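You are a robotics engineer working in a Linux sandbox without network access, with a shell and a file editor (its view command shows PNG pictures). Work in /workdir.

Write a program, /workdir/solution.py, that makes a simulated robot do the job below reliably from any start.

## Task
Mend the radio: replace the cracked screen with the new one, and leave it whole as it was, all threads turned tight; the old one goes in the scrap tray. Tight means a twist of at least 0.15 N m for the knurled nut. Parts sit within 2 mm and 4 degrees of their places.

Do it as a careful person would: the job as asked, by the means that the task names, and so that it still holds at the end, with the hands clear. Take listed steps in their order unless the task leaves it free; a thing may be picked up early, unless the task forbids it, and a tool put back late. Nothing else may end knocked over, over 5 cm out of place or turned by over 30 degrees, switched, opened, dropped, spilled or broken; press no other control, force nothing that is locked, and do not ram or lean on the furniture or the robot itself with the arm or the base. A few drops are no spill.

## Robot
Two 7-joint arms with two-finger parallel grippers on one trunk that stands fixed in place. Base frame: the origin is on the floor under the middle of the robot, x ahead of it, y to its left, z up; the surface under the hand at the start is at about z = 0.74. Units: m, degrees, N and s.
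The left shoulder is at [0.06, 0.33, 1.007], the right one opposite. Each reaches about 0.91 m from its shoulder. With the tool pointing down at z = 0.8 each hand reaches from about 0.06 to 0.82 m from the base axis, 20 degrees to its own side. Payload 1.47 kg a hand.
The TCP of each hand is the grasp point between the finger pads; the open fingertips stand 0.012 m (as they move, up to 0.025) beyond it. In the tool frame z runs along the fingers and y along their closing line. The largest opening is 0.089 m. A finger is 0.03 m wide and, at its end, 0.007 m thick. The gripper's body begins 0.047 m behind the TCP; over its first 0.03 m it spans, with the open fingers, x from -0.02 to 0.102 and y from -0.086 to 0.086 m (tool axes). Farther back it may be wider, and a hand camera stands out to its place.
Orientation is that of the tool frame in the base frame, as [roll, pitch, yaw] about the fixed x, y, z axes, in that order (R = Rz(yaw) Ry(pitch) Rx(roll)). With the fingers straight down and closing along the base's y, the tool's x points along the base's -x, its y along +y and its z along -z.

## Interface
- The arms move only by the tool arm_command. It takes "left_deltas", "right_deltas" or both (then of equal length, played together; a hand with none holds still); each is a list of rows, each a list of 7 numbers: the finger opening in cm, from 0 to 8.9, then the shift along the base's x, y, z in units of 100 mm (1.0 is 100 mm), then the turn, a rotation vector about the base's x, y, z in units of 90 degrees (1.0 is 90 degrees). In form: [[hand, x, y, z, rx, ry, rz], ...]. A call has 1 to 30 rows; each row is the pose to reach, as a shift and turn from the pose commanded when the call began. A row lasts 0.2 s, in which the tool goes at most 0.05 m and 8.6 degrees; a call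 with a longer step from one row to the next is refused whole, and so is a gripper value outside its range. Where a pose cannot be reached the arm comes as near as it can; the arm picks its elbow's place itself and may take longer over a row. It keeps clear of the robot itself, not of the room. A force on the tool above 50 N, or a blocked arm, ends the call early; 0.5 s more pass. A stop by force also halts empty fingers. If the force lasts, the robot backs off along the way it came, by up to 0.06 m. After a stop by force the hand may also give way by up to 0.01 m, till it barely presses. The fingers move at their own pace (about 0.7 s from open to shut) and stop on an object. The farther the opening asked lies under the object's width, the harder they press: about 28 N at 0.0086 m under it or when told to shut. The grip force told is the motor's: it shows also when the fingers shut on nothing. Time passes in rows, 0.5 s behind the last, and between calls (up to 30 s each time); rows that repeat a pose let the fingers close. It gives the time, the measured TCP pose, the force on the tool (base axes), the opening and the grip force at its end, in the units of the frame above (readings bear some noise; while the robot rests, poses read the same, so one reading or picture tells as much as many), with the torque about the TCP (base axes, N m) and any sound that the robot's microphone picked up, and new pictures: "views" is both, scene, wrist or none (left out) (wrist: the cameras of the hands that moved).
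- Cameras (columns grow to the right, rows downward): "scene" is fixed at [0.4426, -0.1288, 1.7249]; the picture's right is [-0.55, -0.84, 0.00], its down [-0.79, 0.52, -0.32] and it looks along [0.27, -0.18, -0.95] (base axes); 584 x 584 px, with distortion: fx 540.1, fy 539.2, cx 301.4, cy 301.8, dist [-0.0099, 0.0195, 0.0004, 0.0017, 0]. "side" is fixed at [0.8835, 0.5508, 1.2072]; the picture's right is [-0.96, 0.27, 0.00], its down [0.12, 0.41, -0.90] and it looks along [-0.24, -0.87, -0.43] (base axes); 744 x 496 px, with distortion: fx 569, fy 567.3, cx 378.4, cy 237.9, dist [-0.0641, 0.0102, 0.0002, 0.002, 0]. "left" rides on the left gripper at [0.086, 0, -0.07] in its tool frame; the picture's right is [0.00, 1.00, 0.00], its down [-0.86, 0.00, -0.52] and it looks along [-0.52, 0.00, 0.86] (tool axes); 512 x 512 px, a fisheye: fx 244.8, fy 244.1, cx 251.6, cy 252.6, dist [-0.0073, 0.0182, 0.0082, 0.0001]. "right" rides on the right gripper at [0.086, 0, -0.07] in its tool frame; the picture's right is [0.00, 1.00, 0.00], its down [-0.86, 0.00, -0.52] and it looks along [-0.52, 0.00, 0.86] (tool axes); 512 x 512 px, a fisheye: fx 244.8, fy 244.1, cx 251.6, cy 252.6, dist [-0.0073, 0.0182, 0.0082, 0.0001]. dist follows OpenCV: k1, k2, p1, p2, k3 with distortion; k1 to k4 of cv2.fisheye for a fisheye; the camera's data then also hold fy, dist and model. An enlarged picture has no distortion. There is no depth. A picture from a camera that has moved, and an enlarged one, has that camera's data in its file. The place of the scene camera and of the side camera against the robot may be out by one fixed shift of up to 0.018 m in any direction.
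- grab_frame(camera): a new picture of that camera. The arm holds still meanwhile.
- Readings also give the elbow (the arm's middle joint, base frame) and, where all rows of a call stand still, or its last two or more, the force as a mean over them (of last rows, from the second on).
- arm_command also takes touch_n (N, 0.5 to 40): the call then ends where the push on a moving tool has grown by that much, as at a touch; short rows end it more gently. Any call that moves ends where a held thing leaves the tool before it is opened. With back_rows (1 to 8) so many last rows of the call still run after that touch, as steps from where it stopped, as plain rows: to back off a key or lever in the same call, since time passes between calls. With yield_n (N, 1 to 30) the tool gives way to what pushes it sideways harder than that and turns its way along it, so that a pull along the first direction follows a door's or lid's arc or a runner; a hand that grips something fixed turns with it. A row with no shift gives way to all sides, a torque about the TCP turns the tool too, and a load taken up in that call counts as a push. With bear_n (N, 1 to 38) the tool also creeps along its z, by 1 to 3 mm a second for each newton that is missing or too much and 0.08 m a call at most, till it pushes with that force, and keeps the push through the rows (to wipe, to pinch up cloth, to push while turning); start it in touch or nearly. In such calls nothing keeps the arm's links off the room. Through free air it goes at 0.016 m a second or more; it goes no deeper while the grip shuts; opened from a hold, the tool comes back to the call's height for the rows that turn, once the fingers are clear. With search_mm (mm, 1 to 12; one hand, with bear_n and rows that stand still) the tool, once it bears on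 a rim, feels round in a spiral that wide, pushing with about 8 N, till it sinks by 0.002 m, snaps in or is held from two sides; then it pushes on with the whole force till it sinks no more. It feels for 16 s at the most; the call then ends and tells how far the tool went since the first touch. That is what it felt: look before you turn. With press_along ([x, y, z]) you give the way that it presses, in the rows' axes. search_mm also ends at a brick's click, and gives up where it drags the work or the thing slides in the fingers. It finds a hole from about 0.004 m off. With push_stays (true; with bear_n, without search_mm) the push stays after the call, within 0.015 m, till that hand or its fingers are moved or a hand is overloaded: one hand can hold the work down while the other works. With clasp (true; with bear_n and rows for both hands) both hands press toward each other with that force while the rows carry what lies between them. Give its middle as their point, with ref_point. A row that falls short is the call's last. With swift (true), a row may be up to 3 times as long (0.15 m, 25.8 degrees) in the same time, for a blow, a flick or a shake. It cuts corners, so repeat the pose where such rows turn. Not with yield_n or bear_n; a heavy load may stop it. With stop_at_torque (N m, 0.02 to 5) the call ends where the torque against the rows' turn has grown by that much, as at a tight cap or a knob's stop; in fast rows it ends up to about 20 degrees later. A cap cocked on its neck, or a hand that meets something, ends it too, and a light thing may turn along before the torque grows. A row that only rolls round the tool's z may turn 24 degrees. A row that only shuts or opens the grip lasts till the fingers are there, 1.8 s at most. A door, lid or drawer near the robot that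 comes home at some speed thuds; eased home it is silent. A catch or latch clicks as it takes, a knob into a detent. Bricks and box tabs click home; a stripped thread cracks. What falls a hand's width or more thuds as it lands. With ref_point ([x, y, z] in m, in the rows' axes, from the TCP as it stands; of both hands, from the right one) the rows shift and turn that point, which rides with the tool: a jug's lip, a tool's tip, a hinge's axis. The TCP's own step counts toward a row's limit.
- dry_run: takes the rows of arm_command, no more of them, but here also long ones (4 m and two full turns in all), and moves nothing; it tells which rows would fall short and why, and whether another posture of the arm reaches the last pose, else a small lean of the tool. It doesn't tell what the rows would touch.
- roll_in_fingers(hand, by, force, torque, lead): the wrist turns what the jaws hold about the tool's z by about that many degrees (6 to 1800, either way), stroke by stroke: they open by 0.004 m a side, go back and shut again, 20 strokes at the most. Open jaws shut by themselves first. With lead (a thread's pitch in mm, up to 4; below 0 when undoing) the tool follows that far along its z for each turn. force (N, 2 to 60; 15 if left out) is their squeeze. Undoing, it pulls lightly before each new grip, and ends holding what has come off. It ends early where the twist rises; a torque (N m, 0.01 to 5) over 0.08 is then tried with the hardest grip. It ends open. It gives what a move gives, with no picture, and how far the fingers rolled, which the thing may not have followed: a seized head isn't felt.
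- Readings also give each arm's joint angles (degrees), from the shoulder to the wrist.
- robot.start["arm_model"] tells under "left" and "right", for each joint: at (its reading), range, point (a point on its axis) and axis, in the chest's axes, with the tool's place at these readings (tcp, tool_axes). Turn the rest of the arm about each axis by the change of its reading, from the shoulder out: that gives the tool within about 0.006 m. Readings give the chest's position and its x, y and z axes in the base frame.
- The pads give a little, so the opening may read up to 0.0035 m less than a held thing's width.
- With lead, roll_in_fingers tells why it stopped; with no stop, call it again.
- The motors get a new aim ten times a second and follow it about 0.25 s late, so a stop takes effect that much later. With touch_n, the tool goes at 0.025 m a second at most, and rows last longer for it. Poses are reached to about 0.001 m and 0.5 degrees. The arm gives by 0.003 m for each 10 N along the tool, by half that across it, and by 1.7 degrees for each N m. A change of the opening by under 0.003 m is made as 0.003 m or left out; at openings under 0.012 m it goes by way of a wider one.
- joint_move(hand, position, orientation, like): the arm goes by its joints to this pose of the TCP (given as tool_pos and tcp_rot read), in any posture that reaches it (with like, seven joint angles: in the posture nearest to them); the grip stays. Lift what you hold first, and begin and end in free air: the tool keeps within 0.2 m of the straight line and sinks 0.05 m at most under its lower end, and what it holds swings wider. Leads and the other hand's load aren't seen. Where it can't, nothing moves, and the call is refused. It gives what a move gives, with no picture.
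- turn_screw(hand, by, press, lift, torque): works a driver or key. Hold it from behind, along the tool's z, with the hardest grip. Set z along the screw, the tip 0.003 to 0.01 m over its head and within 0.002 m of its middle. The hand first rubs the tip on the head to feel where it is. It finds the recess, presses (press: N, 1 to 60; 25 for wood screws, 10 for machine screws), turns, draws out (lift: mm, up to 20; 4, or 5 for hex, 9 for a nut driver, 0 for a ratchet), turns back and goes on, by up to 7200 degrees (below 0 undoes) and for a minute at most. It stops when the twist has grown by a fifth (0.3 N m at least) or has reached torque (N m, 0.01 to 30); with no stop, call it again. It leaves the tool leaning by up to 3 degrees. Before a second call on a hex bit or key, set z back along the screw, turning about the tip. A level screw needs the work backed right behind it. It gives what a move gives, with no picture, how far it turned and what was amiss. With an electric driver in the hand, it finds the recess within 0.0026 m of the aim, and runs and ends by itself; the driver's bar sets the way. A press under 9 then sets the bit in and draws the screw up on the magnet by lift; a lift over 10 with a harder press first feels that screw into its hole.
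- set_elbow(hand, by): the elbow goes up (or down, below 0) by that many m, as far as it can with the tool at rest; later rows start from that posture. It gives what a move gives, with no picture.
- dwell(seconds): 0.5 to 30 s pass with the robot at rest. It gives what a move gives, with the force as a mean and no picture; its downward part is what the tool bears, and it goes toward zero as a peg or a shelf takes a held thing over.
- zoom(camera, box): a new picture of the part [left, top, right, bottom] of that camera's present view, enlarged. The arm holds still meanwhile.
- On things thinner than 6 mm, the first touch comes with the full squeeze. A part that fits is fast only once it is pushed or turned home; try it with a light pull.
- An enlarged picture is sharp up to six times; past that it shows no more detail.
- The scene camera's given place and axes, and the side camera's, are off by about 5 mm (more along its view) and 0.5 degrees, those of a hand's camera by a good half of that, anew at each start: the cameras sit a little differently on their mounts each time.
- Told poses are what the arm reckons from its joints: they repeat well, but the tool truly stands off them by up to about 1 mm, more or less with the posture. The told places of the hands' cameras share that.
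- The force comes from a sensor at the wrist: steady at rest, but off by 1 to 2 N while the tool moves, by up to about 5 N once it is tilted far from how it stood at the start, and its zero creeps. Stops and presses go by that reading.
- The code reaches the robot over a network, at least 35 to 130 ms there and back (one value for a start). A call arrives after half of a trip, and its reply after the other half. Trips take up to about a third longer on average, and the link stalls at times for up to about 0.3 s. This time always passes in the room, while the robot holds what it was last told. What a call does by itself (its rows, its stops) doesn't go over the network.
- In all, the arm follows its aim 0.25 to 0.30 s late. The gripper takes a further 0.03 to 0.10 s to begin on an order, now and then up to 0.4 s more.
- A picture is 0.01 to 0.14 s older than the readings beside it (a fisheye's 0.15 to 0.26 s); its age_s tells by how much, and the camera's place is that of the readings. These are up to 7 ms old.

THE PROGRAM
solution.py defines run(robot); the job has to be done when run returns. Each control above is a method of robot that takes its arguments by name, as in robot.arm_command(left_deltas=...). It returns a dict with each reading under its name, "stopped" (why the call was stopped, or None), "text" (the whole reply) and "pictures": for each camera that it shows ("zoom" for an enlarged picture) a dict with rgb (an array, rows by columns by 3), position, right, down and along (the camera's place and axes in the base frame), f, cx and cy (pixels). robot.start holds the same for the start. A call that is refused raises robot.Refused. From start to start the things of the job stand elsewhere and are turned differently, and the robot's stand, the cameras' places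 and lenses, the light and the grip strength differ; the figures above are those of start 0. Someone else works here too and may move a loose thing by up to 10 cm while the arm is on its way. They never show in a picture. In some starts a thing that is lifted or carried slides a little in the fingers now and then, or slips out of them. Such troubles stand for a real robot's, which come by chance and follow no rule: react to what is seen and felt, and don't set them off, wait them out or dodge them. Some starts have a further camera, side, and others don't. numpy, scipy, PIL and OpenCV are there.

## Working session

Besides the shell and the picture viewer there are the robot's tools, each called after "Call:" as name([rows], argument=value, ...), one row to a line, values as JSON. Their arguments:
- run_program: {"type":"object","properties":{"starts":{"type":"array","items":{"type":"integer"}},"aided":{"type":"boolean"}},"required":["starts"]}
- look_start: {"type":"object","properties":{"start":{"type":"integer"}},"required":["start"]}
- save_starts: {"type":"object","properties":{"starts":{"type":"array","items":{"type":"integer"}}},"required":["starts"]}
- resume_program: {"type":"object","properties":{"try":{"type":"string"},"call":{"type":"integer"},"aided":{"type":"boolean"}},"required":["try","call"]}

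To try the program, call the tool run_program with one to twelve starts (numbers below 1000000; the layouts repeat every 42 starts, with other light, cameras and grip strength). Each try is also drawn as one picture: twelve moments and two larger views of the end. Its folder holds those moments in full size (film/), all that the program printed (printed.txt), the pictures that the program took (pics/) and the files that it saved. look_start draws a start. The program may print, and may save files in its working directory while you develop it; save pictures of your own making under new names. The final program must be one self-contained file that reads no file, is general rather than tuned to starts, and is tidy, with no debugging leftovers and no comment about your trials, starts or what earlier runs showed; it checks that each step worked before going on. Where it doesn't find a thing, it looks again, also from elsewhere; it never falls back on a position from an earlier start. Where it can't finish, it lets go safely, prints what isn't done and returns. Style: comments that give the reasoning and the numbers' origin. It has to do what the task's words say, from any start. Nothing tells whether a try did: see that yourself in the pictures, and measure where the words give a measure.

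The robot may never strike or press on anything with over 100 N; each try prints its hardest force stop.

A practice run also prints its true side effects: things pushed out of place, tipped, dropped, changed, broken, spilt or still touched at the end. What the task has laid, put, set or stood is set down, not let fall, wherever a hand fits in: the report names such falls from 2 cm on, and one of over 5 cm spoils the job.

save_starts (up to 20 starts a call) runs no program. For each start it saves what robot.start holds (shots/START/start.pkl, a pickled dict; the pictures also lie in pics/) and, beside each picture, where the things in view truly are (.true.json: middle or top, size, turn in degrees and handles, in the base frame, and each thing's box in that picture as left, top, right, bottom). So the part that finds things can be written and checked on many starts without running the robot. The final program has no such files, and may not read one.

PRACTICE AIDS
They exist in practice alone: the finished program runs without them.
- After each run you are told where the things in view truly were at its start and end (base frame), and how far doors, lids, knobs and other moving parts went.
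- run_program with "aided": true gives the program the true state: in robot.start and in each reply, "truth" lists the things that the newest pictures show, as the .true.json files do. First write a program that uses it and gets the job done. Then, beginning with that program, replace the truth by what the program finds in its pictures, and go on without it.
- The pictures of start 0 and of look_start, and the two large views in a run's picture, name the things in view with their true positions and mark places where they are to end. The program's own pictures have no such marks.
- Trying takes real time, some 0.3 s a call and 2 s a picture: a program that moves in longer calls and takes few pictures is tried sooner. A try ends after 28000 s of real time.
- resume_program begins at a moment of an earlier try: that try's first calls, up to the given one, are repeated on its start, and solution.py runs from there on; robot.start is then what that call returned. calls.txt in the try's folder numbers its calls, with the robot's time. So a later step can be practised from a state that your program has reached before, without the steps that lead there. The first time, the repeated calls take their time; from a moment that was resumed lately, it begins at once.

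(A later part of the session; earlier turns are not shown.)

View /workdir/v/m.png

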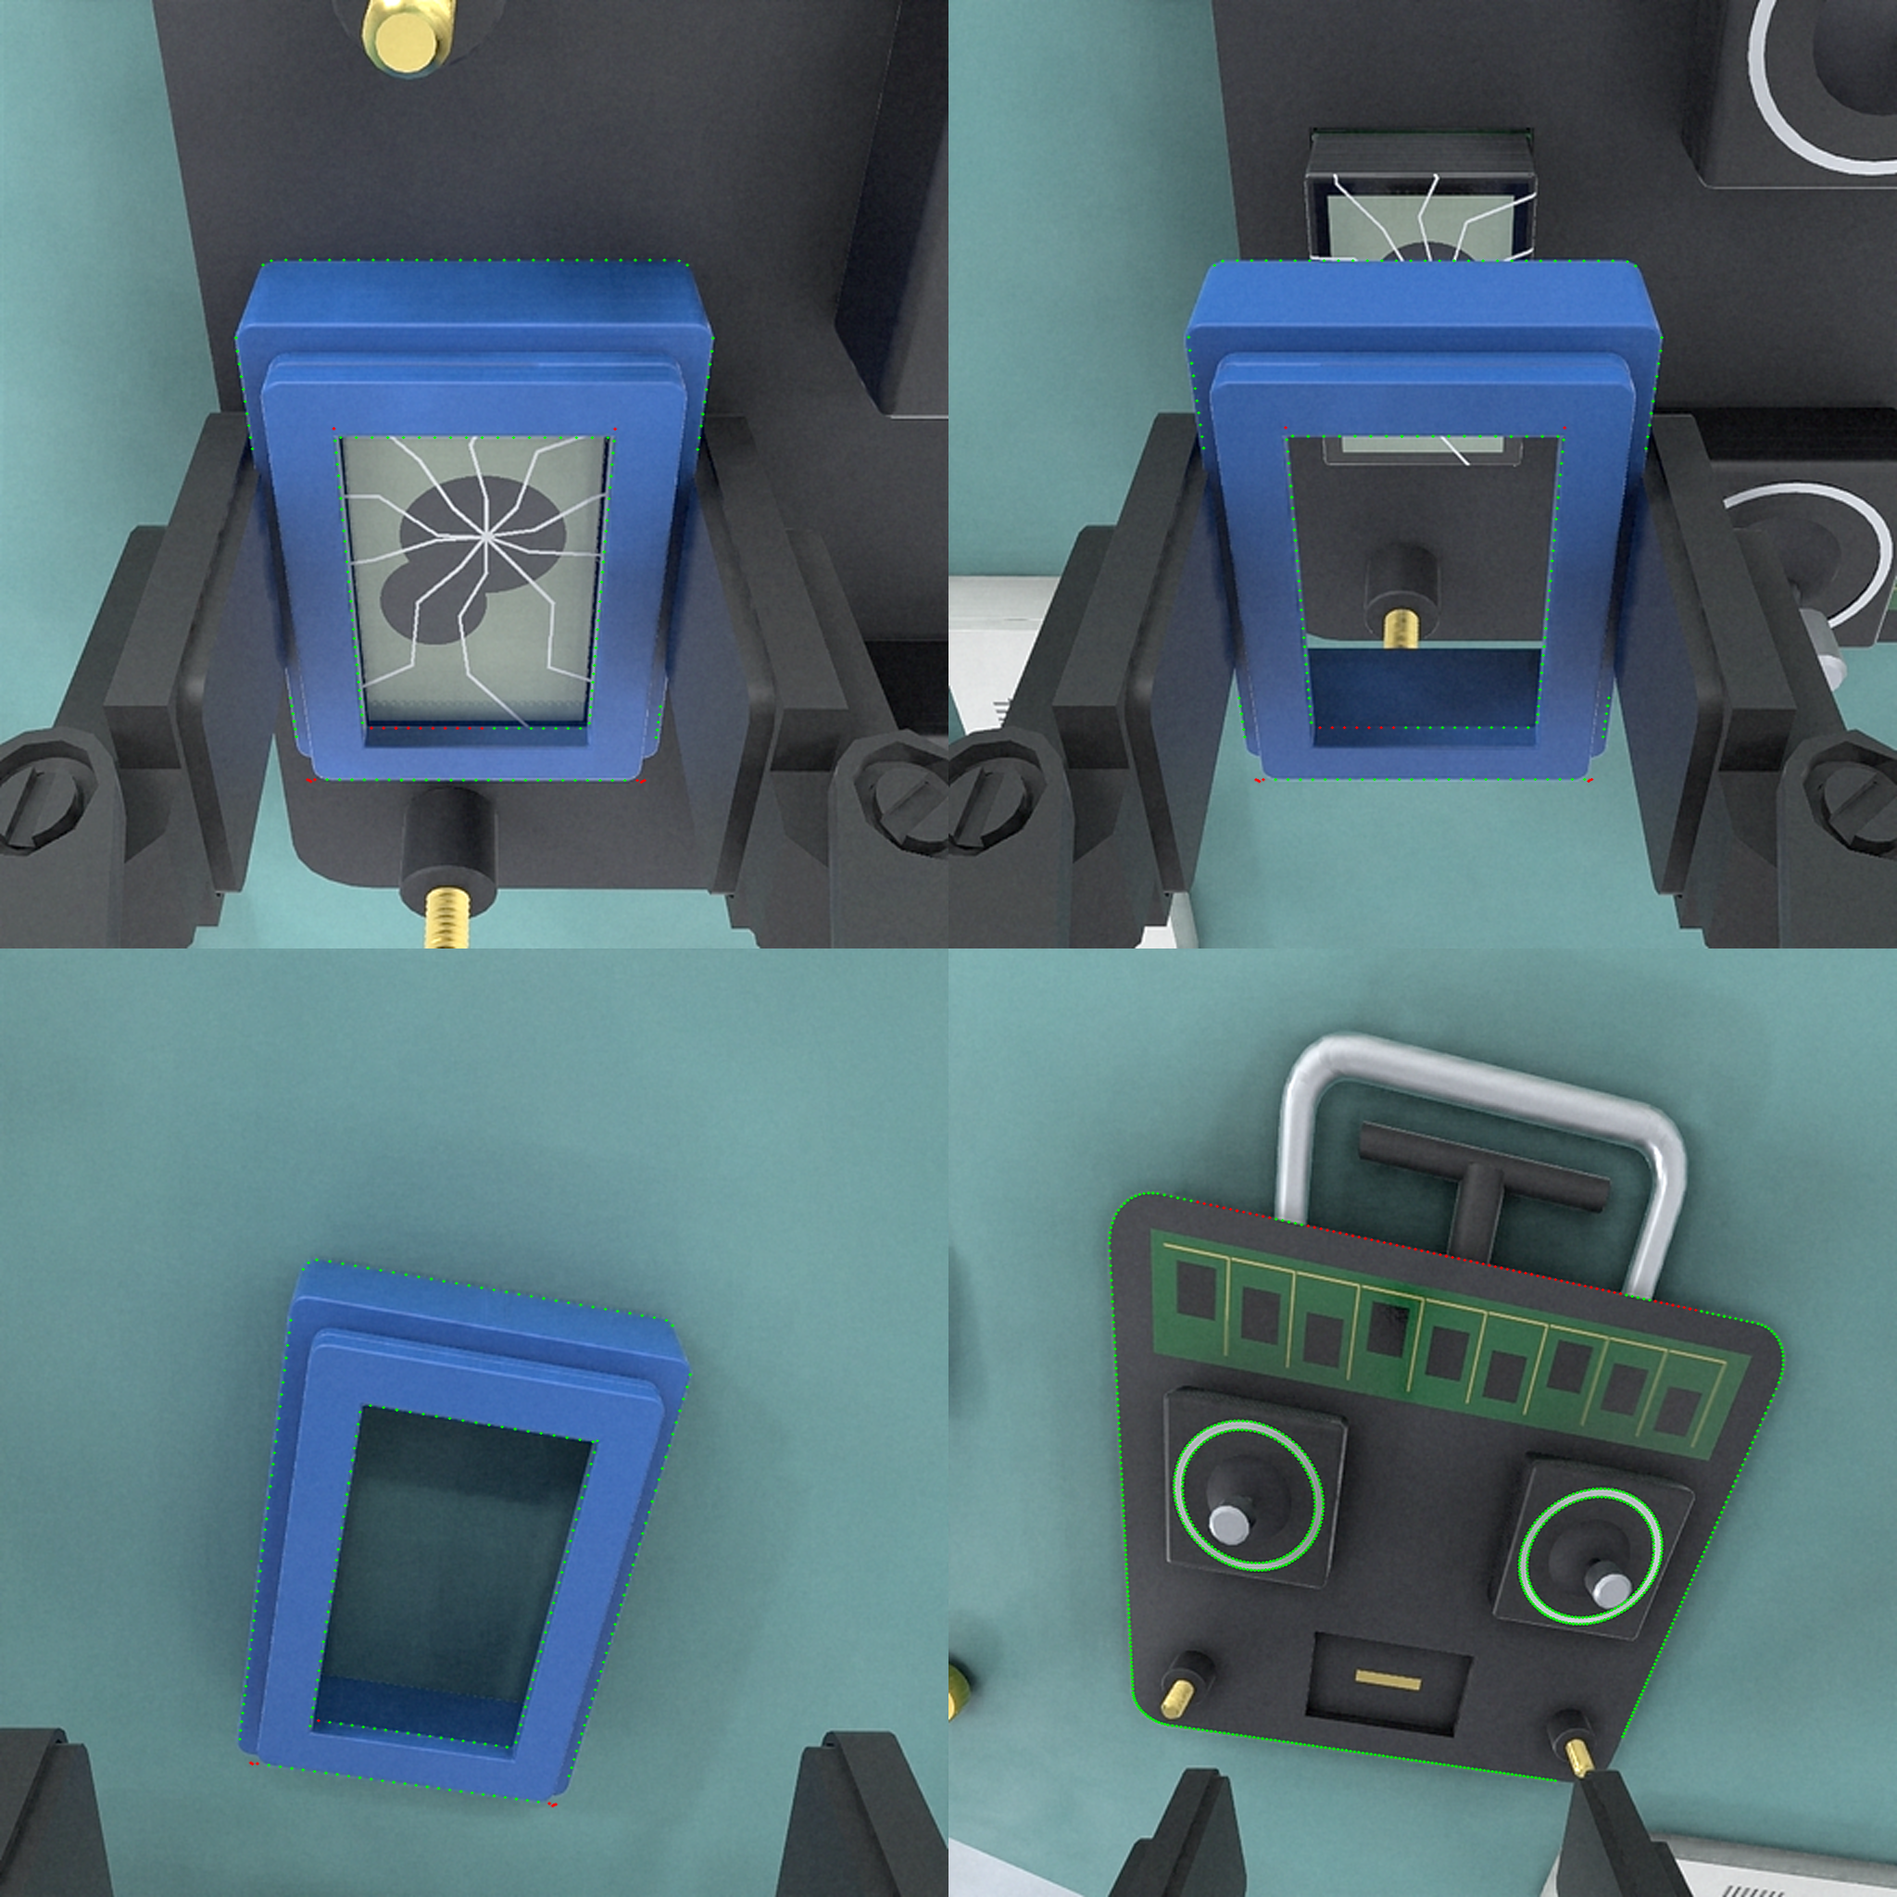

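```bash
cd /workdir && ls && ls dev src runs && cat src/a_vision.py
```

```text
dev
mont.py
pics
runs
shots
solution.py
src
start0
tab.py
v
dev:
col.py
col2.py
e1.py
e10.py
e11.py
e12.py
e13.py
e2.py
e3.py
e4.py
e5.py
e6.py
e7.py
e8.py
e9.py
geo.py
geo2.py
geo3.py
geo4.py
geo5.py
geo6.py
lib0.py
mount.pkl
ortho.py
t1.py

runs:
002_start1
005_start11
006_start0
007_start0
008_start0
009_start0
010_start0
011_start0
012_start0
013_start0
014_start0
015_start0
016_start0
017_start0
018_start0
018_start11
019_start0

src:
a_vision.py
import cv2
import numpy as np
from scipy.optimize import least_squares
from scipy.spatial.transform import Rotation

MM = 0.001
TABLE = 0.74
UP = np.array([0.0, 0.0, 1.0])


# ---------------------------------------------------------------- poses (4 x 4 matrices)

def pose(x=0.0, y=0.0, z=0.0, yaw=0.0, pitch=0.0, roll=0.0):
    T = np.eye(4)
    T[:3, :3] = Rotation.from_euler('xyz', [roll, pitch, yaw], degrees=True).as_matrix()
    T[:3, 3] = x, y, z
    return T


def nudge(v):
    """The pose of a shift (m) and a rotation vector (rad)."""
    T = np.eye(4)
    T[:3, :3] = Rotation.from_rotvec(v[3:]).as_matrix()
    T[:3, 3] = v[:3]
    return T


def apply(T, points):
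    return np.asarray(points) @ T[:3, :3].T + T[:3, 3]


def shifted(T, shift):
    T = T.copy()
    T[:3, 3] += shift
    return T


def yaw_of(T):
    return np.degrees(np.arctan2(T[1, 0], T[0, 0]))


def wrap(degrees):
    return (degrees + 180) % 360 - 180


def rotvec(A, B):
    """The turn (degrees, base axes) from pose A to pose B."""
    return Rotation.from_matrix(B[:3, :3] @ A[:3, :3].T).as_rotvec(degrees=True)


def apart(A, B):
    return np.linalg.norm(A[:3, 3] - B[:3, 3]), np.linalg.norm(rotvec(A, B))


inv = np.linalg.inv


# ---------------------------------------------------------------- what the parts look like

COLOURS = {'mat': (0, 0, 0), 'pale': (0.33, -0.04, 0.1), 'dark': (0.36, 0.03, -1.1), 'blue': (-0.1, 0.7, -0.5),
           'brass': (0.58, -0.75, -0.1), 'red': (1.5, 0, -1.05), 'board': (-0.3, -0.5, -0.4)}

WHITE, BLACK = np.array([1.0, 0, 0]), np.array([0, -0.5, -0.5])
BLUE, BRASS, RED = np.array([0, -1.0, 1]), np.array([1.0, 0, -1]), np.array([1.0, -1, 0])


class Loop:
    """A level rounded rectangle (all in mm) across which a mix of R, G and B falls from the inside outward."""

    def __init__(self, size, radius, z, mix, at=(0, 0), others=(), bare=False, hole=False):
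        half = np.array(size) / 2 - radius
        points, normals = [], []
        for quarter, signs in enumerate([(1, 1), (-1, 1), (-1, -1), (1, -1)]):
            centre = at + half * signs
            steps = int(radius * np.pi / 2 / 1.0)
            for angle in (quarter + (np.arange(steps) + 0.5) / max(steps, 1)) * np.pi / 2:
                normals.append(np.array([np.cos(angle), np.sin(angle)]))
                points.append(centre + radius * normals[-1])
            normal = np.round([np.cos((quarter + 1) * np.pi / 2), np.sin((quarter + 1) * np.pi / 2)])
            along, length = np.array([-normal[1], normal[0]]), 2 * half[quarter % 2]
            for s in np.linspace(1, length - 1, int(length / 1.5)):
                normals.append(normal)
                points.append(centre + radius * normal + s * along)
        self.points = np.c_[points, np.full(len(points), z)] * MM
        self.normals = np.c_[normals, np.zeros(len(points))]
        self.levels = np.array([self.points] + [self.points - self.normals * inset * MM + UP * (height - z) * MM
                                                for inset, height in others])
        self.mix, self.bare, self.hole = -mix if hole else mix, bare, hole
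        self.spec = (size, radius, z, at); self.others = others

    def outline(self, eye):
        """The points that stand out against the background as seen from `eye`, and which of them are of use."""
        ray = self.levels - eye
        level = ((ray * self.normals).sum(-1) / abs(ray[..., 2]) * (-1 if self.hole else 1)).argmax(0)
        facing = (ray[0] * self.normals).sum(-1) * (1 if self.hole else -1) > 0
        return self.levels[level, np.arange(len(level))], ~(facing & self.bare)


def ring(diameter, z, mix, **more):
    return Loop((diameter, diameter), diameter / 2, z, mix, **more)


class Shape:
    def __init__(self, size, colour, period, area, loops):
        self.size, self.colour, self.period = np.array(size) * MM, colour, period
        self.area, self.loops = loops[:area], loops
        self.top = loops[0].points[0, 2]
        self.radius = np.hypot(*self.size[:2]) / 2


PLATE = Shape((170, 150, 34), 'pale', 360, 4, [
    Loop((170, 150), 12, 16, WHITE, others=[(0, 0)]),
    Loop((45, 45), 0, 16, WHITE, at=(-46, 14), bare=True, hole=True),
    Loop((45, 45), 0, 16, WHITE, at=(46, 14), bare=True, hole=True),
    Loop((61, 41), 0, 16, WHITE, at=(0, -46), bare=True, hole=True)])
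BODY = Shape((170, 150, 66), 'dark', 360, 1, [
    Loop((170, 150), 12, 26, BLACK, bare=True),
    ring(38.2, 43.5, WHITE, at=(-46, 14)), ring(34, 43.5, WHITE, at=(-46, 14), hole=True),
    ring(38.2, 43.5, WHITE, at=(46, 14)), ring(34, 43.5, WHITE, at=(46, 14), hole=True)])
FRAME = Shape((65, 45, 17.5), 'blue', 180, 2, [
    Loop((65, 45), 2, 12, BLUE, others=[(0, 0), (2.5, 17.5)]),
    Loop((47, 27), 0, 17.5, BLUE, others=[(0, 15)], hole=True)])
SCREEN = Shape((52, 32, 19), 'pale', 180, 1, [Loop((46, 26), 0, 19, WHITE)])
NUT = Shape((24.5, 24.5, 14), 'brass', 0, 1, [ring(24, 14, BRASS, bare=True), ring(6.6, 14, BRASS, hole=True)])
TRAY = Shape((130, 100, 25), 'red', 180, 1, [Loop((130, 100), 8, 25, RED, others=[(0, 0)])])


# ---------------------------------------------------------------- pictures

class View:
    """A picture with its camera. Boxes in `blockers` (pose, low corner, high corner) hide what lies behind them."""

    def __init__(self, picture, mount=np.zeros(6), mat=None, blockers=()):
        self.picture, self.mat, self.blockers = picture, mat, blockers
        self.rgb = cv2.GaussianBlur(picture['rgb'].astype(np.float32), (0, 0), 0.7)
        self.told = np.eye(4)
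        self.told[:3] = np.array([picture[key] for key in ('right', 'down', 'along', 'position')]).T
        self.camera = self.told @ nudge(mount)

    def project(self, points, camera=None):
        camera, picture = self.camera if camera is None else camera, self.picture
        x, y, z = np.moveaxis((points - camera[:3, 3]) @ camera[:3, :3], -1, 0)
        k = picture.get('dist')
        if picture.get('model') == 'fisheye':
            r = np.maximum(np.hypot(x, y), 1e-9)
            t = np.arctan2(r, z)
            scale = t * np.polyval([k[3], k[2], k[1], k[0], 1], t * t) / r
            a, b = x * scale, y * scale
        else:
            a, b = x / np.maximum(z, 1e-6), y / np.maximum(z, 1e-6)
            if k is not None:
                r2 = np.minimum(a * a + b * b, 2)
                scale = np.polyval([k[4], k[1], k[0], 1], r2)
                a, b = (a * scale + 2 * k[2] * a * b + k[3] * (r2 + 2 * a * a),
                        b * scale + 2 * k[3] * a * b + k[2] * (r2 + 2 * b * b))
        return np.stack([picture['cx'] + picture['f'] * a, picture['cy'] + picture.get('fy', picture['f']) * b], -1)

    def shows(self, points):
        """Which points lie in the picture and behind no blocker."""
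        pixels = self.project(points)
        seen = ((pixels > 2) & (pixels < np.array(self.rgb.shape[1::-1]) - 3)).all(-1)
        for T, low, high in self.blockers:
            eye = apply(inv(T), self.camera[:3, 3])
            ray = apply(inv(T), points) - eye + 1e-12
            a, b = (low - eye) / ray, (high - eye) / ray
            enter, leave = np.minimum(a, b).max(-1), np.maximum(a, b).min(-1)
            seen &= ~((enter < leave) & (leave > 0) & (enter < 1))
        return seen

    def sample(self, pixels):
        pixels = pixels.astype(np.float32)
        return cv2.remap(self.rgb, pixels[..., 0], pixels[..., 1], cv2.INTER_LINEAR)

    def tones(self, points):
        """log(R / G), log(B / G) and log(G) at these points."""
        logs = np.log(self.sample(self.project(points)) + 4)
        return np.stack([logs[..., 0] - logs[..., 1], logs[..., 2] - logs[..., 1], logs[..., 1]], -1)

    def colours(self, points):
        """The name of the colour at each of a grid of points; '' where it is not seen."""
        tones = (self.tones(points) - self.mat)[..., None, :]
        nearest = (((tones - list(COLOURS.values())) * [1, 1, 0.3]) ** 2).sum(-1).argmin(-1)
        return np.where(self.shows(points), np.array(list(COLOURS))[nearest], '')


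def grid(centre, half, z, step):
    xs, ys = (c + np.arange(-round(h / step), round(h / step) + 1) * step for c, h in zip(centre, half))
    return np.stack(np.meshgrid(xs, ys, [z], indexing='ij'), -1)[:, :, 0]


def mat_tone(view):
    points = grid((0.55, -0.05), (0.25, 0.45), TABLE, 0.005)
    tones = view.tones(points)[view.shows(points)]
    teal = tones[(tones[:, 0] < -0.2) & (abs(tones[:, 1]) < 0.25)]
    return np.median(teal if len(teal) > 100 else tones, axis=0)


def candidates(view, shape, z, centre, half, count=3):
    """Rough poses (score, pose), best first: where the shape's colour fills its outline and not the band round it."""
    step = 2 * MM if shape.radius > 0.05 or max(half) > 0.2 else MM
    points = grid(centre, np.array(half) + shape.radius, z + shape.top, step)
    colours = view.colours(points)
    found = ((colours == shape.colour) + 0.4 * (colours == '')).astype(np.float32)
    n, band = int((shape.radius + 8 * MM) / step), np.ones((2 * round(4 * MM / step) + 1,) * 2, np.uint8)
    yaws = np.arange(0, shape.period or 1, 3 if shape.radius > 0.05 else 6)
    best, best_yaw = np.full(found.shape, -1.0), np.zeros(found.shape)
    for yaw in yaws:
        inside, holes = np.zeros((2, 2 * n + 1, 2 * n + 1), np.uint8)
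        for loop in shape.area:
            corners = np.round((apply(pose(yaw=yaw), loop.points)[:, 1::-1] / step + n) * 16).astype(np.int32)
            cv2.fillPoly(holes if loop.hole else inside, [corners], 1, shift=4)
        rim = cv2.dilate(inside, band) - inside + holes
        inside -= holes
        score = cv2.filter2D(found, -1, inside / inside.sum() - rim / rim.sum(), borderType=cv2.BORDER_CONSTANT)
        best_yaw[score > best] = yaw
        best = np.maximum(best, score)
    result = []
    for _ in range(count):
        i, j = np.unravel_index(best.argmax(), best.shape)
        result.append((best[i, j], pose(*points[i, j, :2], z, best_yaw[i, j])))
        best[np.linalg.norm(points - points[i, j], axis=-1) < shape.radius] = -1
    return result


def match_edges(view, shape, T, span):
    """Looks across each visible edge point, `span` metres either way, for the strongest step of its colour.

    Returns the points in the part's axes, their normals and found places in the picture, and each step's contrast."""
    eye = apply(inv(T), view.camera[:3, 3])
    points, normals, mixes = [], [], []
    for loop in shape.loops:
        outline, keep = loop.outline(eye)
        keep &= view.shows(apply(T, outline))
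        points.append(outline[keep])
        normals.append(loop.normals[keep])
        mixes.append(np.tile(loop.mix, (keep.sum(), 1)))
    points, normals, mixes = map(np.concatenate, (points, normals, mixes))
    if len(points) < 12:
        return np.zeros((0, 3)), np.zeros((0, 2)), np.zeros((0, 2)), np.zeros(0), np.zeros(0)
    pixels = view.project(apply(T, points))
    outward = view.project(apply(T, points + normals * MM)) - pixels
    along = view.project(apply(T, points + np.cross(UP, normals) * MM)) - pixels
    across = along[:, ::-1] * [1, -1] / np.linalg.norm(along, axis=1, keepdims=True)
    scale = (across * outward).sum(1)
    across, scale = across * np.sign(scale)[:, None], abs(scale) / MM
    reach = max(2.0, span * np.median(scale))
    steps = np.arange(-np.ceil(reach) - 2, np.ceil(reach) + 2.1, 0.5)
    lines = pixels[:, None] + across[:, None] * steps[:, None]
    rgb = sum(view.sample(lines + along[:, None] * s) for s in (-0.4, 0, 0.4)) / 3
    profile = (rgb * mixes[:, None]).sum(-1)
    fall = (profile[:, :-4] - profile[:, 4:]) / (rgb.mean((1, 2))[:, None] + 10)
    steps, rows = steps[2:-2], np.arange(len(points))
    peak = (fall * np.exp(-0.5 * (steps / reach) ** 2))[:, 1:-1].argmax(1) + 1
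    before, top, after = (fall[rows, peak + d] for d in (-1, 0, 1))
    offset = steps[peak] + 0.5 * np.clip(0.5 * (after - before) / np.maximum(2 * top - before - after, 1e-6), -1, 1)
    return points, across, pixels + across * offset[:, None], top, offset / scale


CONTRAST = 0.08
LYING = (20, 20, 0, 0, 0, 10)
RADIANS = np.array([MM] * 3 + [np.pi / 180] * 3)


def fit(view, shape, T, loose=LYING, spans=(4, 2, 1, 0.6)):
    """Moves the shape onto the edges in the view. Returns its pose and the share of its edges that were found."""
    loose = np.array(loose) * RADIANS * [1, 1, 1, 1, 1, shape.period > 0]
    x = np.zeros(6)
    for span in spans:
        points, across, found, contrast, _ = match_edges(view, shape, T @ nudge(x * loose), span * MM)

        def misfit(x):
            return ((view.project(apply(T @ nudge(x * loose), points)) - found) * across).sum(1)
        slope = np.stack([(misfit(x + 1e-3 * e) - misfit(x)) / 1e-3 for e in np.eye(6)], 1)
        for tolerance in (4 * span, 2 * span, span, span):
            error = misfit(x)
            weight = (contrast > CONTRAST) / (1 + (error / tolerance) ** 2) ** 2 / 4
            x -= np.linalg.solve(slope.T * weight @ slope + np.eye(6), slope.T * weight @ error + x)
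    *_, contrast, offset = match_edges(view, shape, T @ nudge(x * loose), MM)
    return T @ nudge(x * loose), np.mean((contrast > CONTRAST) & (abs(offset) < 0.6 * MM)) if len(offset) else 0.0


def calibrate(sightings, z):
    """The camera's true seat on the hand (in its own axes) from (camera, pose of one level thing) at several rolls."""
    loose = np.array([3, 3, 3, 0.4, 0.4, 0.4]) * RADIANS
    first = sightings[0][1]

    def misfit(x):
        true = pose(first[0, 3] + x[6] * MM, first[1, 3] + x[7] * MM, z, yaw_of(first) + x[8])
        seen = [camera @ nudge(x[:6] * loose) @ inv(camera) @ T for camera, T in sightings]
        return np.concatenate([x[:6]] + [np.r_[(T - true)[:3, 3] / (0.25 * MM), rotvec(true, T) / 0.12] for T in seen])
    result = least_squares(misfit, np.zeros(9))
    return result.x[:6] * loose, abs(result.fun).max()
```

```bash
cd /workdir && cat dev/lib0.py && cat dev/geo.py && cat tab.py
```

```text
import numpy as np, cv2, pickle, time
from scipy.spatial.transform import Rotation as Rot
np.set_printoptions(precision=4,suppress=True,linewidth=200)
def down(yaw):
    "tool pointing down with its x axis at azimuth yaw (deg)"
    a=np.radians(yaw);c,s=np.cos(a),np.sin(a)
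    return np.array([[c,s,0],[s,-c,0],[0,0,-1.]])
def rz(deg):
    a=np.radians(deg);c,s=np.cos(a),np.sin(a)
    return np.array([[c,-s,0],[s,c,0],[0,0,1.]])
class Bot:
    def __init__(s,robot):
        s.r=robot; s.st=dict(robot.start); s.grip={h:min(8.9,s.st[h+'_grip_width']*100) for h in('left','right')}
        s.cmd={h:s.pose(h) for h in('left','right')}
    def upd(s,r):
        s.st.update({k:v for k,v in r.items()}); return r
    def pose(s,h):
        return np.array(s.st[h+'_tool_pos'],float),Rot.from_euler('xyz',s.st[h+'_tcp_rot'],degrees=True).as_matrix()
    def show(s,h,tag=''):
        st=s.st
        print(tag,'t=%.1f'%st['clock'],st[h+'_tool_pos'],st[h+'_tcp_rot'],'F',st[h+'_ft_force'],'M',st[h+'_moment'],'w',st[h+'_grip_width'],st[h+'_gripper_force'],'j7',st[h+'_joint angles'][6],'|',' / '.join(l for l in st['text'].split('chest axes')[1].split('\n')[1:])[:300])
    def rows(s,h,rows,**kw):
        p0,R0=s.cmd[h]
        r=s.upd(s.r.arm_command(**{h+'_deltas':[[float(g),*[float(x)*10 for x in d],*[float(x)/90 for x in rv]] for g,d,rv in rows]},**kw))
        g,d,rv=rows[-1]; d=np.array(d,float); rv=np.array(rv,float)
        p,R=s.pose(h)
        if r['stopped']:
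            if np.linalg.norm(d)>0: d=d*((p-p0)@d)/(d@d)
            if np.linalg.norm(rv)>0:
                u=rv/np.linalg.norm(rv); rv=u*(Rot.from_matrix(R@R0.T).as_rotvec(degrees=True)@u)
        s.cmd[h]=(p0+d,Rot.from_rotvec(rv,degrees=True).as_matrix()@R0); s.grip[h]=g
        if 'bear_n' in kw: s.cmd[h]=(p,s.cmd[h][1])
        return r
    def move(s,h,p=None,R=None,grip=None,step=0.04,turn=8.0,hold=0,spin=None,**kw):
        p0,R0=s.cmd[h]
        p=p0 if p is None else np.array(p,float); R=R0 if R is None else R
        if grip is not None: s.grip[h]=grip*100
        rv=Rot.from_matrix(R@R0.T).as_rotvec(degrees=True)
        if spin is not None: rv=np.array([0,0,spin])
        n=max(1,int(np.ceil(max(np.linalg.norm(p-p0)/step,np.linalg.norm(rv)/turn))))
        if n+hold>30:
            k=(30-hold)/n*.9
            r=s.move(h,p0+(p-p0)*k,Rot.from_rotvec(rv*k,degrees=True).as_matrix()@R0,step=step,turn=turn,spin=None if spin is None else spin*k,**kw)
            if r['stopped']: return r
            return s.move(h,p,R,step=step,turn=turn,hold=hold,**kw)
        rows=[(s.grip[h],(p-p0)*i/n,rv*i/n) for i in range(1,n+1)]
        return s.rows(h,rows+rows[-1:]*hold,**kw)
    def go(s,h,p,yaw,**kw):
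        p0,R0=s.cmd[h]; sh=np.array([.06,.33 if h=='left' else -.33])
        az=lambda q:np.degrees(np.arctan2(q[1]-sh[1],q[0]-sh[0]))
        y0=np.degrees(np.arctan2(R0[1,0],R0[0,0])); d=(yaw-y0+180)%360-180
        sg=1 if h=='left' else -1
        j=s.st[h+'_joint angles'][6]+sg*(d-(az(p)-az(p0)))
        if abs(j)>180: d-=sg*np.sign(j)*360
        if abs(d)>150:
            s.move(h,p,rz(d)@R0,spin=d,**kw)
        return s.move(h,p,down(yaw),**kw)
    def rel(s,h,d,**kw):
        p0,R0=s.cmd[h]
        return s.move(h,p0+d,R0,**kw)
    def roll(s,h,deg,per=24,hold=0,**kw):
        "counter-clockwise seen from above"
        z=-s.cmd[h][1][:,2]; n=int(np.ceil(abs(deg)/(per-.1)))
        rows=[(s.grip[h],[0,0,0],z*deg*i/n) for i in range(1,n+1)]
        return s.rows(h,rows+rows[-1:]*hold,**kw)
    def setgrip(s,h,w,**kw):
        return s.rows(h,[(w*100,[0,0,0],[0,0,0])],**kw)
    def pic(s,cam,name,box=None):
        r=s.r.grab_frame(camera=cam) if box is None else s.r.zoom(camera=cam,box=[int(b) for b in box])
        p=r['pictures'][cam if box is None else 'zoom']
        cv2.imwrite(name+'.png',p['rgb'][...,::-1])
        d=dict(p); d['truth']=r.get('truth'); d['state']={k:v for k,v in s.st.items() if k not in('pictures','text')}; d['cam']=cam; d['box']=box
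        pickle.dump(d,open(name+'.pkl','wb'))
        if r.get('truth'): s.st['truth']=r['truth']
        return p
    def truth(s,*names):
        print('   truth',[(t['name'],t['centre'],t['yaw'],t['tilt']) for t in s.st['truth'] if t['name'] in names])
def project(pic,P):
    v=np.atleast_2d(P)-pic['position']
    x,y,z=v@pic['right'],v@pic['down'],v@pic['along']
    d=pic.get('dist')
    if pic.get('model')=='fisheye':
        r=np.hypot(x,y);t=np.arctan2(r,z)
        k=t*(1+d[0]*t**2+d[1]*t**4+d[2]*t**6+d[3]*t**8)/np.maximum(r,1e-12)
        a,b=x*k,y*k
    else:
        a,b=x/z,y/z
        if d is not None:
            r2=a*a+b*b;k=1+d[0]*r2+d[1]*r2**2+d[4]*r2**3
            a,b=a*k+2*d[2]*a*b+d[3]*(r2+2*a*a),b*k+d[2]*(r2+2*b*b)+2*d[3]*a*b
    return np.stack([pic['cx']+pic['f']*a,pic['cy']+pic.get('fy',pic['f'])*b],-1)
def radio_from_truth(T):
    loc={'radio body':[(0,.02)],'face plate':[(0,0)],'screen frame':[(0,-.046)],'knurled nut':[(-.064,-.05),(.064,-.05)]}
    pl=[t for t in T if t['name']=='face plate'][0]; yaw=pl['yaw']
    nuts=[np.array(t['centre']) for t in T if t['name']=='knurled nut']
    R=rz(yaw)
    cs=[np.array(pl['centre'])]+[sum(nuts)/2-R@[0,-.05,0]]*2+[np.array(t['centre'])-R@[0,-.046,0] for t in T if t['name']=='screen frame']+[np.array(t['centre'])-R@[0,.02,0] for t in T if t['name']=='radio body']
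    c=np.mean(cs,0);c[2]=0.74
    return c,yaw
import sys,pickle,time; sys.path[:0]=['/workdir','/workdir/src']
from a_vision import *
np.set_printoptions(precision=2,suppress=True,linewidth=200)
NOM=np.eye(4); a=np.arctan2(.52,.86); NOM[:3,:3]=np.array([[0,1,0],[-np.cos(a),0,-np.sin(a)],[-np.sin(a),0,np.cos(a)]]).T; NOM[:3,3]=.086,0,-.07
def blockers(st,h='right'):
    T=np.eye(4); T[:3,:3]=Rotation.from_euler('xyz',st[h+'_tcp_rot'],degrees=True).as_matrix(); T[:3,3]=st[h+'_tool_pos']; w=st[h+'_grip_width']/2
    B=[]
    for s in(1,-1):
        for lo,hi in(((-.017,w-.001,-.03),(.017,w+.014,.026)),((-.02,w-.001,-.07),(.02,w+.04,-.008))):
            a,b=np.array(lo)*[1,s,1],np.array(hi)*[1,s,1]; B.append((T,np.minimum(a,b),np.maximum(a,b)))
    B.append((T,np.array([-.04,-.06,-.15]),np.array([.04,.06,-.047])))
    return T,B
def load(f,mount=np.zeros(6)):
    d=pickle.load(open(f,'rb')); T,B=blockers(d['state'],d['cam']); v=View(d,mount,blockers=B); v.tool=T; v.told=T@NOM; v.camera=v.told@nudge(mount); return v
def overlay(v,items,k=2,gain=1.7):
    im=cv2.resize((255*np.clip(v.picture['rgb']/255*gain,0,1)**.8).astype(np.uint8)[...,::-1],None,fx=k,fy=k,interpolation=cv2.INTER_CUBIC)
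    for sh,T in items:
        P,ac,fo,c,off=match_edges(v,sh,T,MM)
        for p,cc,o in zip(v.project(apply(T,P)),c,off):
            cv2.circle(im,tuple(np.round(((p+.5)*k-.5)*8).astype(int)),8,(0,255,0) if cc>CONTRAST and abs(o)<.6*MM else (0,0,255),-1,cv2.LINE_AA,3)
    return im
def sides(views,sh,T,span=1.2):
    for li,loop in enumerate(sh.loops):
        one=Shape((1,1,1),'',0,1,[loop]); s='  loop%d '%li
        for v in views:
            P,ac,fo,c,off=match_edges(v,one,T,span*MM)
            if not len(P): s+='| - '; continue
            idx=np.array([np.argmin(np.linalg.norm(loop.points[:,:2]-p[:2],axis=1)) for p in P]); N=loop.normals[idx]; low=P[:,2]<loop.points[0,2]-1e-6
            s+='|'
            for nm,d in(('+x',(1,0)),('-x',(-1,0)),('+y',(0,1)),('-y',(0,-1))):
                m=(N[:,:2]@d>(.9999 if len(set(map(tuple,np.round(loop.normals,3))))<60 and (abs(loop.normals).max(1)>.9999).mean()>.4 else .8))&(c>CONTRAST)
                if m.sum()>4: s+=' %s%s%+.2f'%(nm,'b' if low[m].mean()>.5 else ':',np.median(off[m])*1000)
        print(s)
def show(T): return '(%.2f %.2f %.2f) rpy %s'%(*(T[:3,3]*1000),Rotation.from_matrix(T[:3,:3]).as_euler('xyz',degrees=True))
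if __name__=='__main__':
    D='runs/011_start0/'
    vs=[load(D+'A%d.pkl'%k) for k in range(4)]
    mount,T,med=calibrate(vs,PLATE,pose(.6143,-.3264,.766,-63)); print('mount',mount[:3]*1000,np.degrees(mount[3:]),show(T),med)
    vs=[load(D+'A%d.pkl'%k,mount) for k in range(4)]
    for v in vs: P,q=fit([v],PLATE,T); print(show(P),q)
    sides(vs,PLATE,T); ims=[overlay(vs[0],[(PLATE,T)]),overlay(vs[2],[(PLATE,T)])]
    vs=[load(D+'B%d.pkl'%k,mount) for k in range(3)]; P,q=fit(vs,PLATE,pose(.527,-.572,.74,-63)); print('parked',show(P),q); sides(vs,PLATE,P)
    vs=[load(D+'G%d.pkl'%k,mount) for k in range(4)]; P,q=fit(vs,BODY,shifted(T,[0,0,-.026])); print('body',show(P),q); sides(vs,BODY,shifted(T,[0,0,-.026]),2); ims.append(overlay(vs[2],[(BODY,shifted(T,[0,0,-.026]))]))
    vs=[load(D+'D%d.pkl'%k,mount) for k in range(3)]; P,q=fit(vs,FRAME,pose(.56,-.15,.74,-63)); print('frame',show(P),q); sides(vs,FRAME,P); ims.append(overlay(vs[0],[(FRAME,P)]))
    vs=[load(D+'E%d.pkl'%k,mount) for k in range(3)]; P,q=fit(vs,SCREEN,T@pose(0,-.046,-.005)); print('screen',show(inv(T)@P),q); sides(vs,SCREEN,P)
    cv2.imwrite('v/m.png',np.vstack([np.hstack(ims[:2]),np.hstack(ims[2:])]))
import json,glob,pickle,numpy as np
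def truth(i):
    T={}
    for f in sorted(glob.glob(f'shots/{i}/pics/*.true.json')):
        for t in json.load(open(f))['things']:
            T.setdefault(t['name'],t)
    return T
if __name__=='__main__':
  SL=np.array([.06,.33]);SR=np.array([.06,-.33])
  for i in range(42):
    T=truth(i)
    c=np.array(T['face plate']['centre'][:2]);a=np.radians(T['face plate']['yaw'])
    R=np.array([[np.cos(a),-np.sin(a)],[np.sin(a),np.cos(a)]])
    d=lambda p:'%.3f/%.3f'%(np.linalg.norm(p-SR),np.linalg.norm(p-SL))
    lug=c+R@[0,0]
    az=np.degrees(np.arctan2(*(lug-SR)[::-1]))
    print(i,'lug',d(lug),'n1',d(c+R@[-.064,-.05]),'n2',d(c+R@[.064,-.05]),'new',d(np.array(T['new screen']['centre'][:2])),'tray',d(np.array(T['scrap']['top'][:2])), 'rel yaw %d'%(T['face plate']['yaw']+90-az), 'tray' if 'scrap tray' in T else 'fixed?')
```

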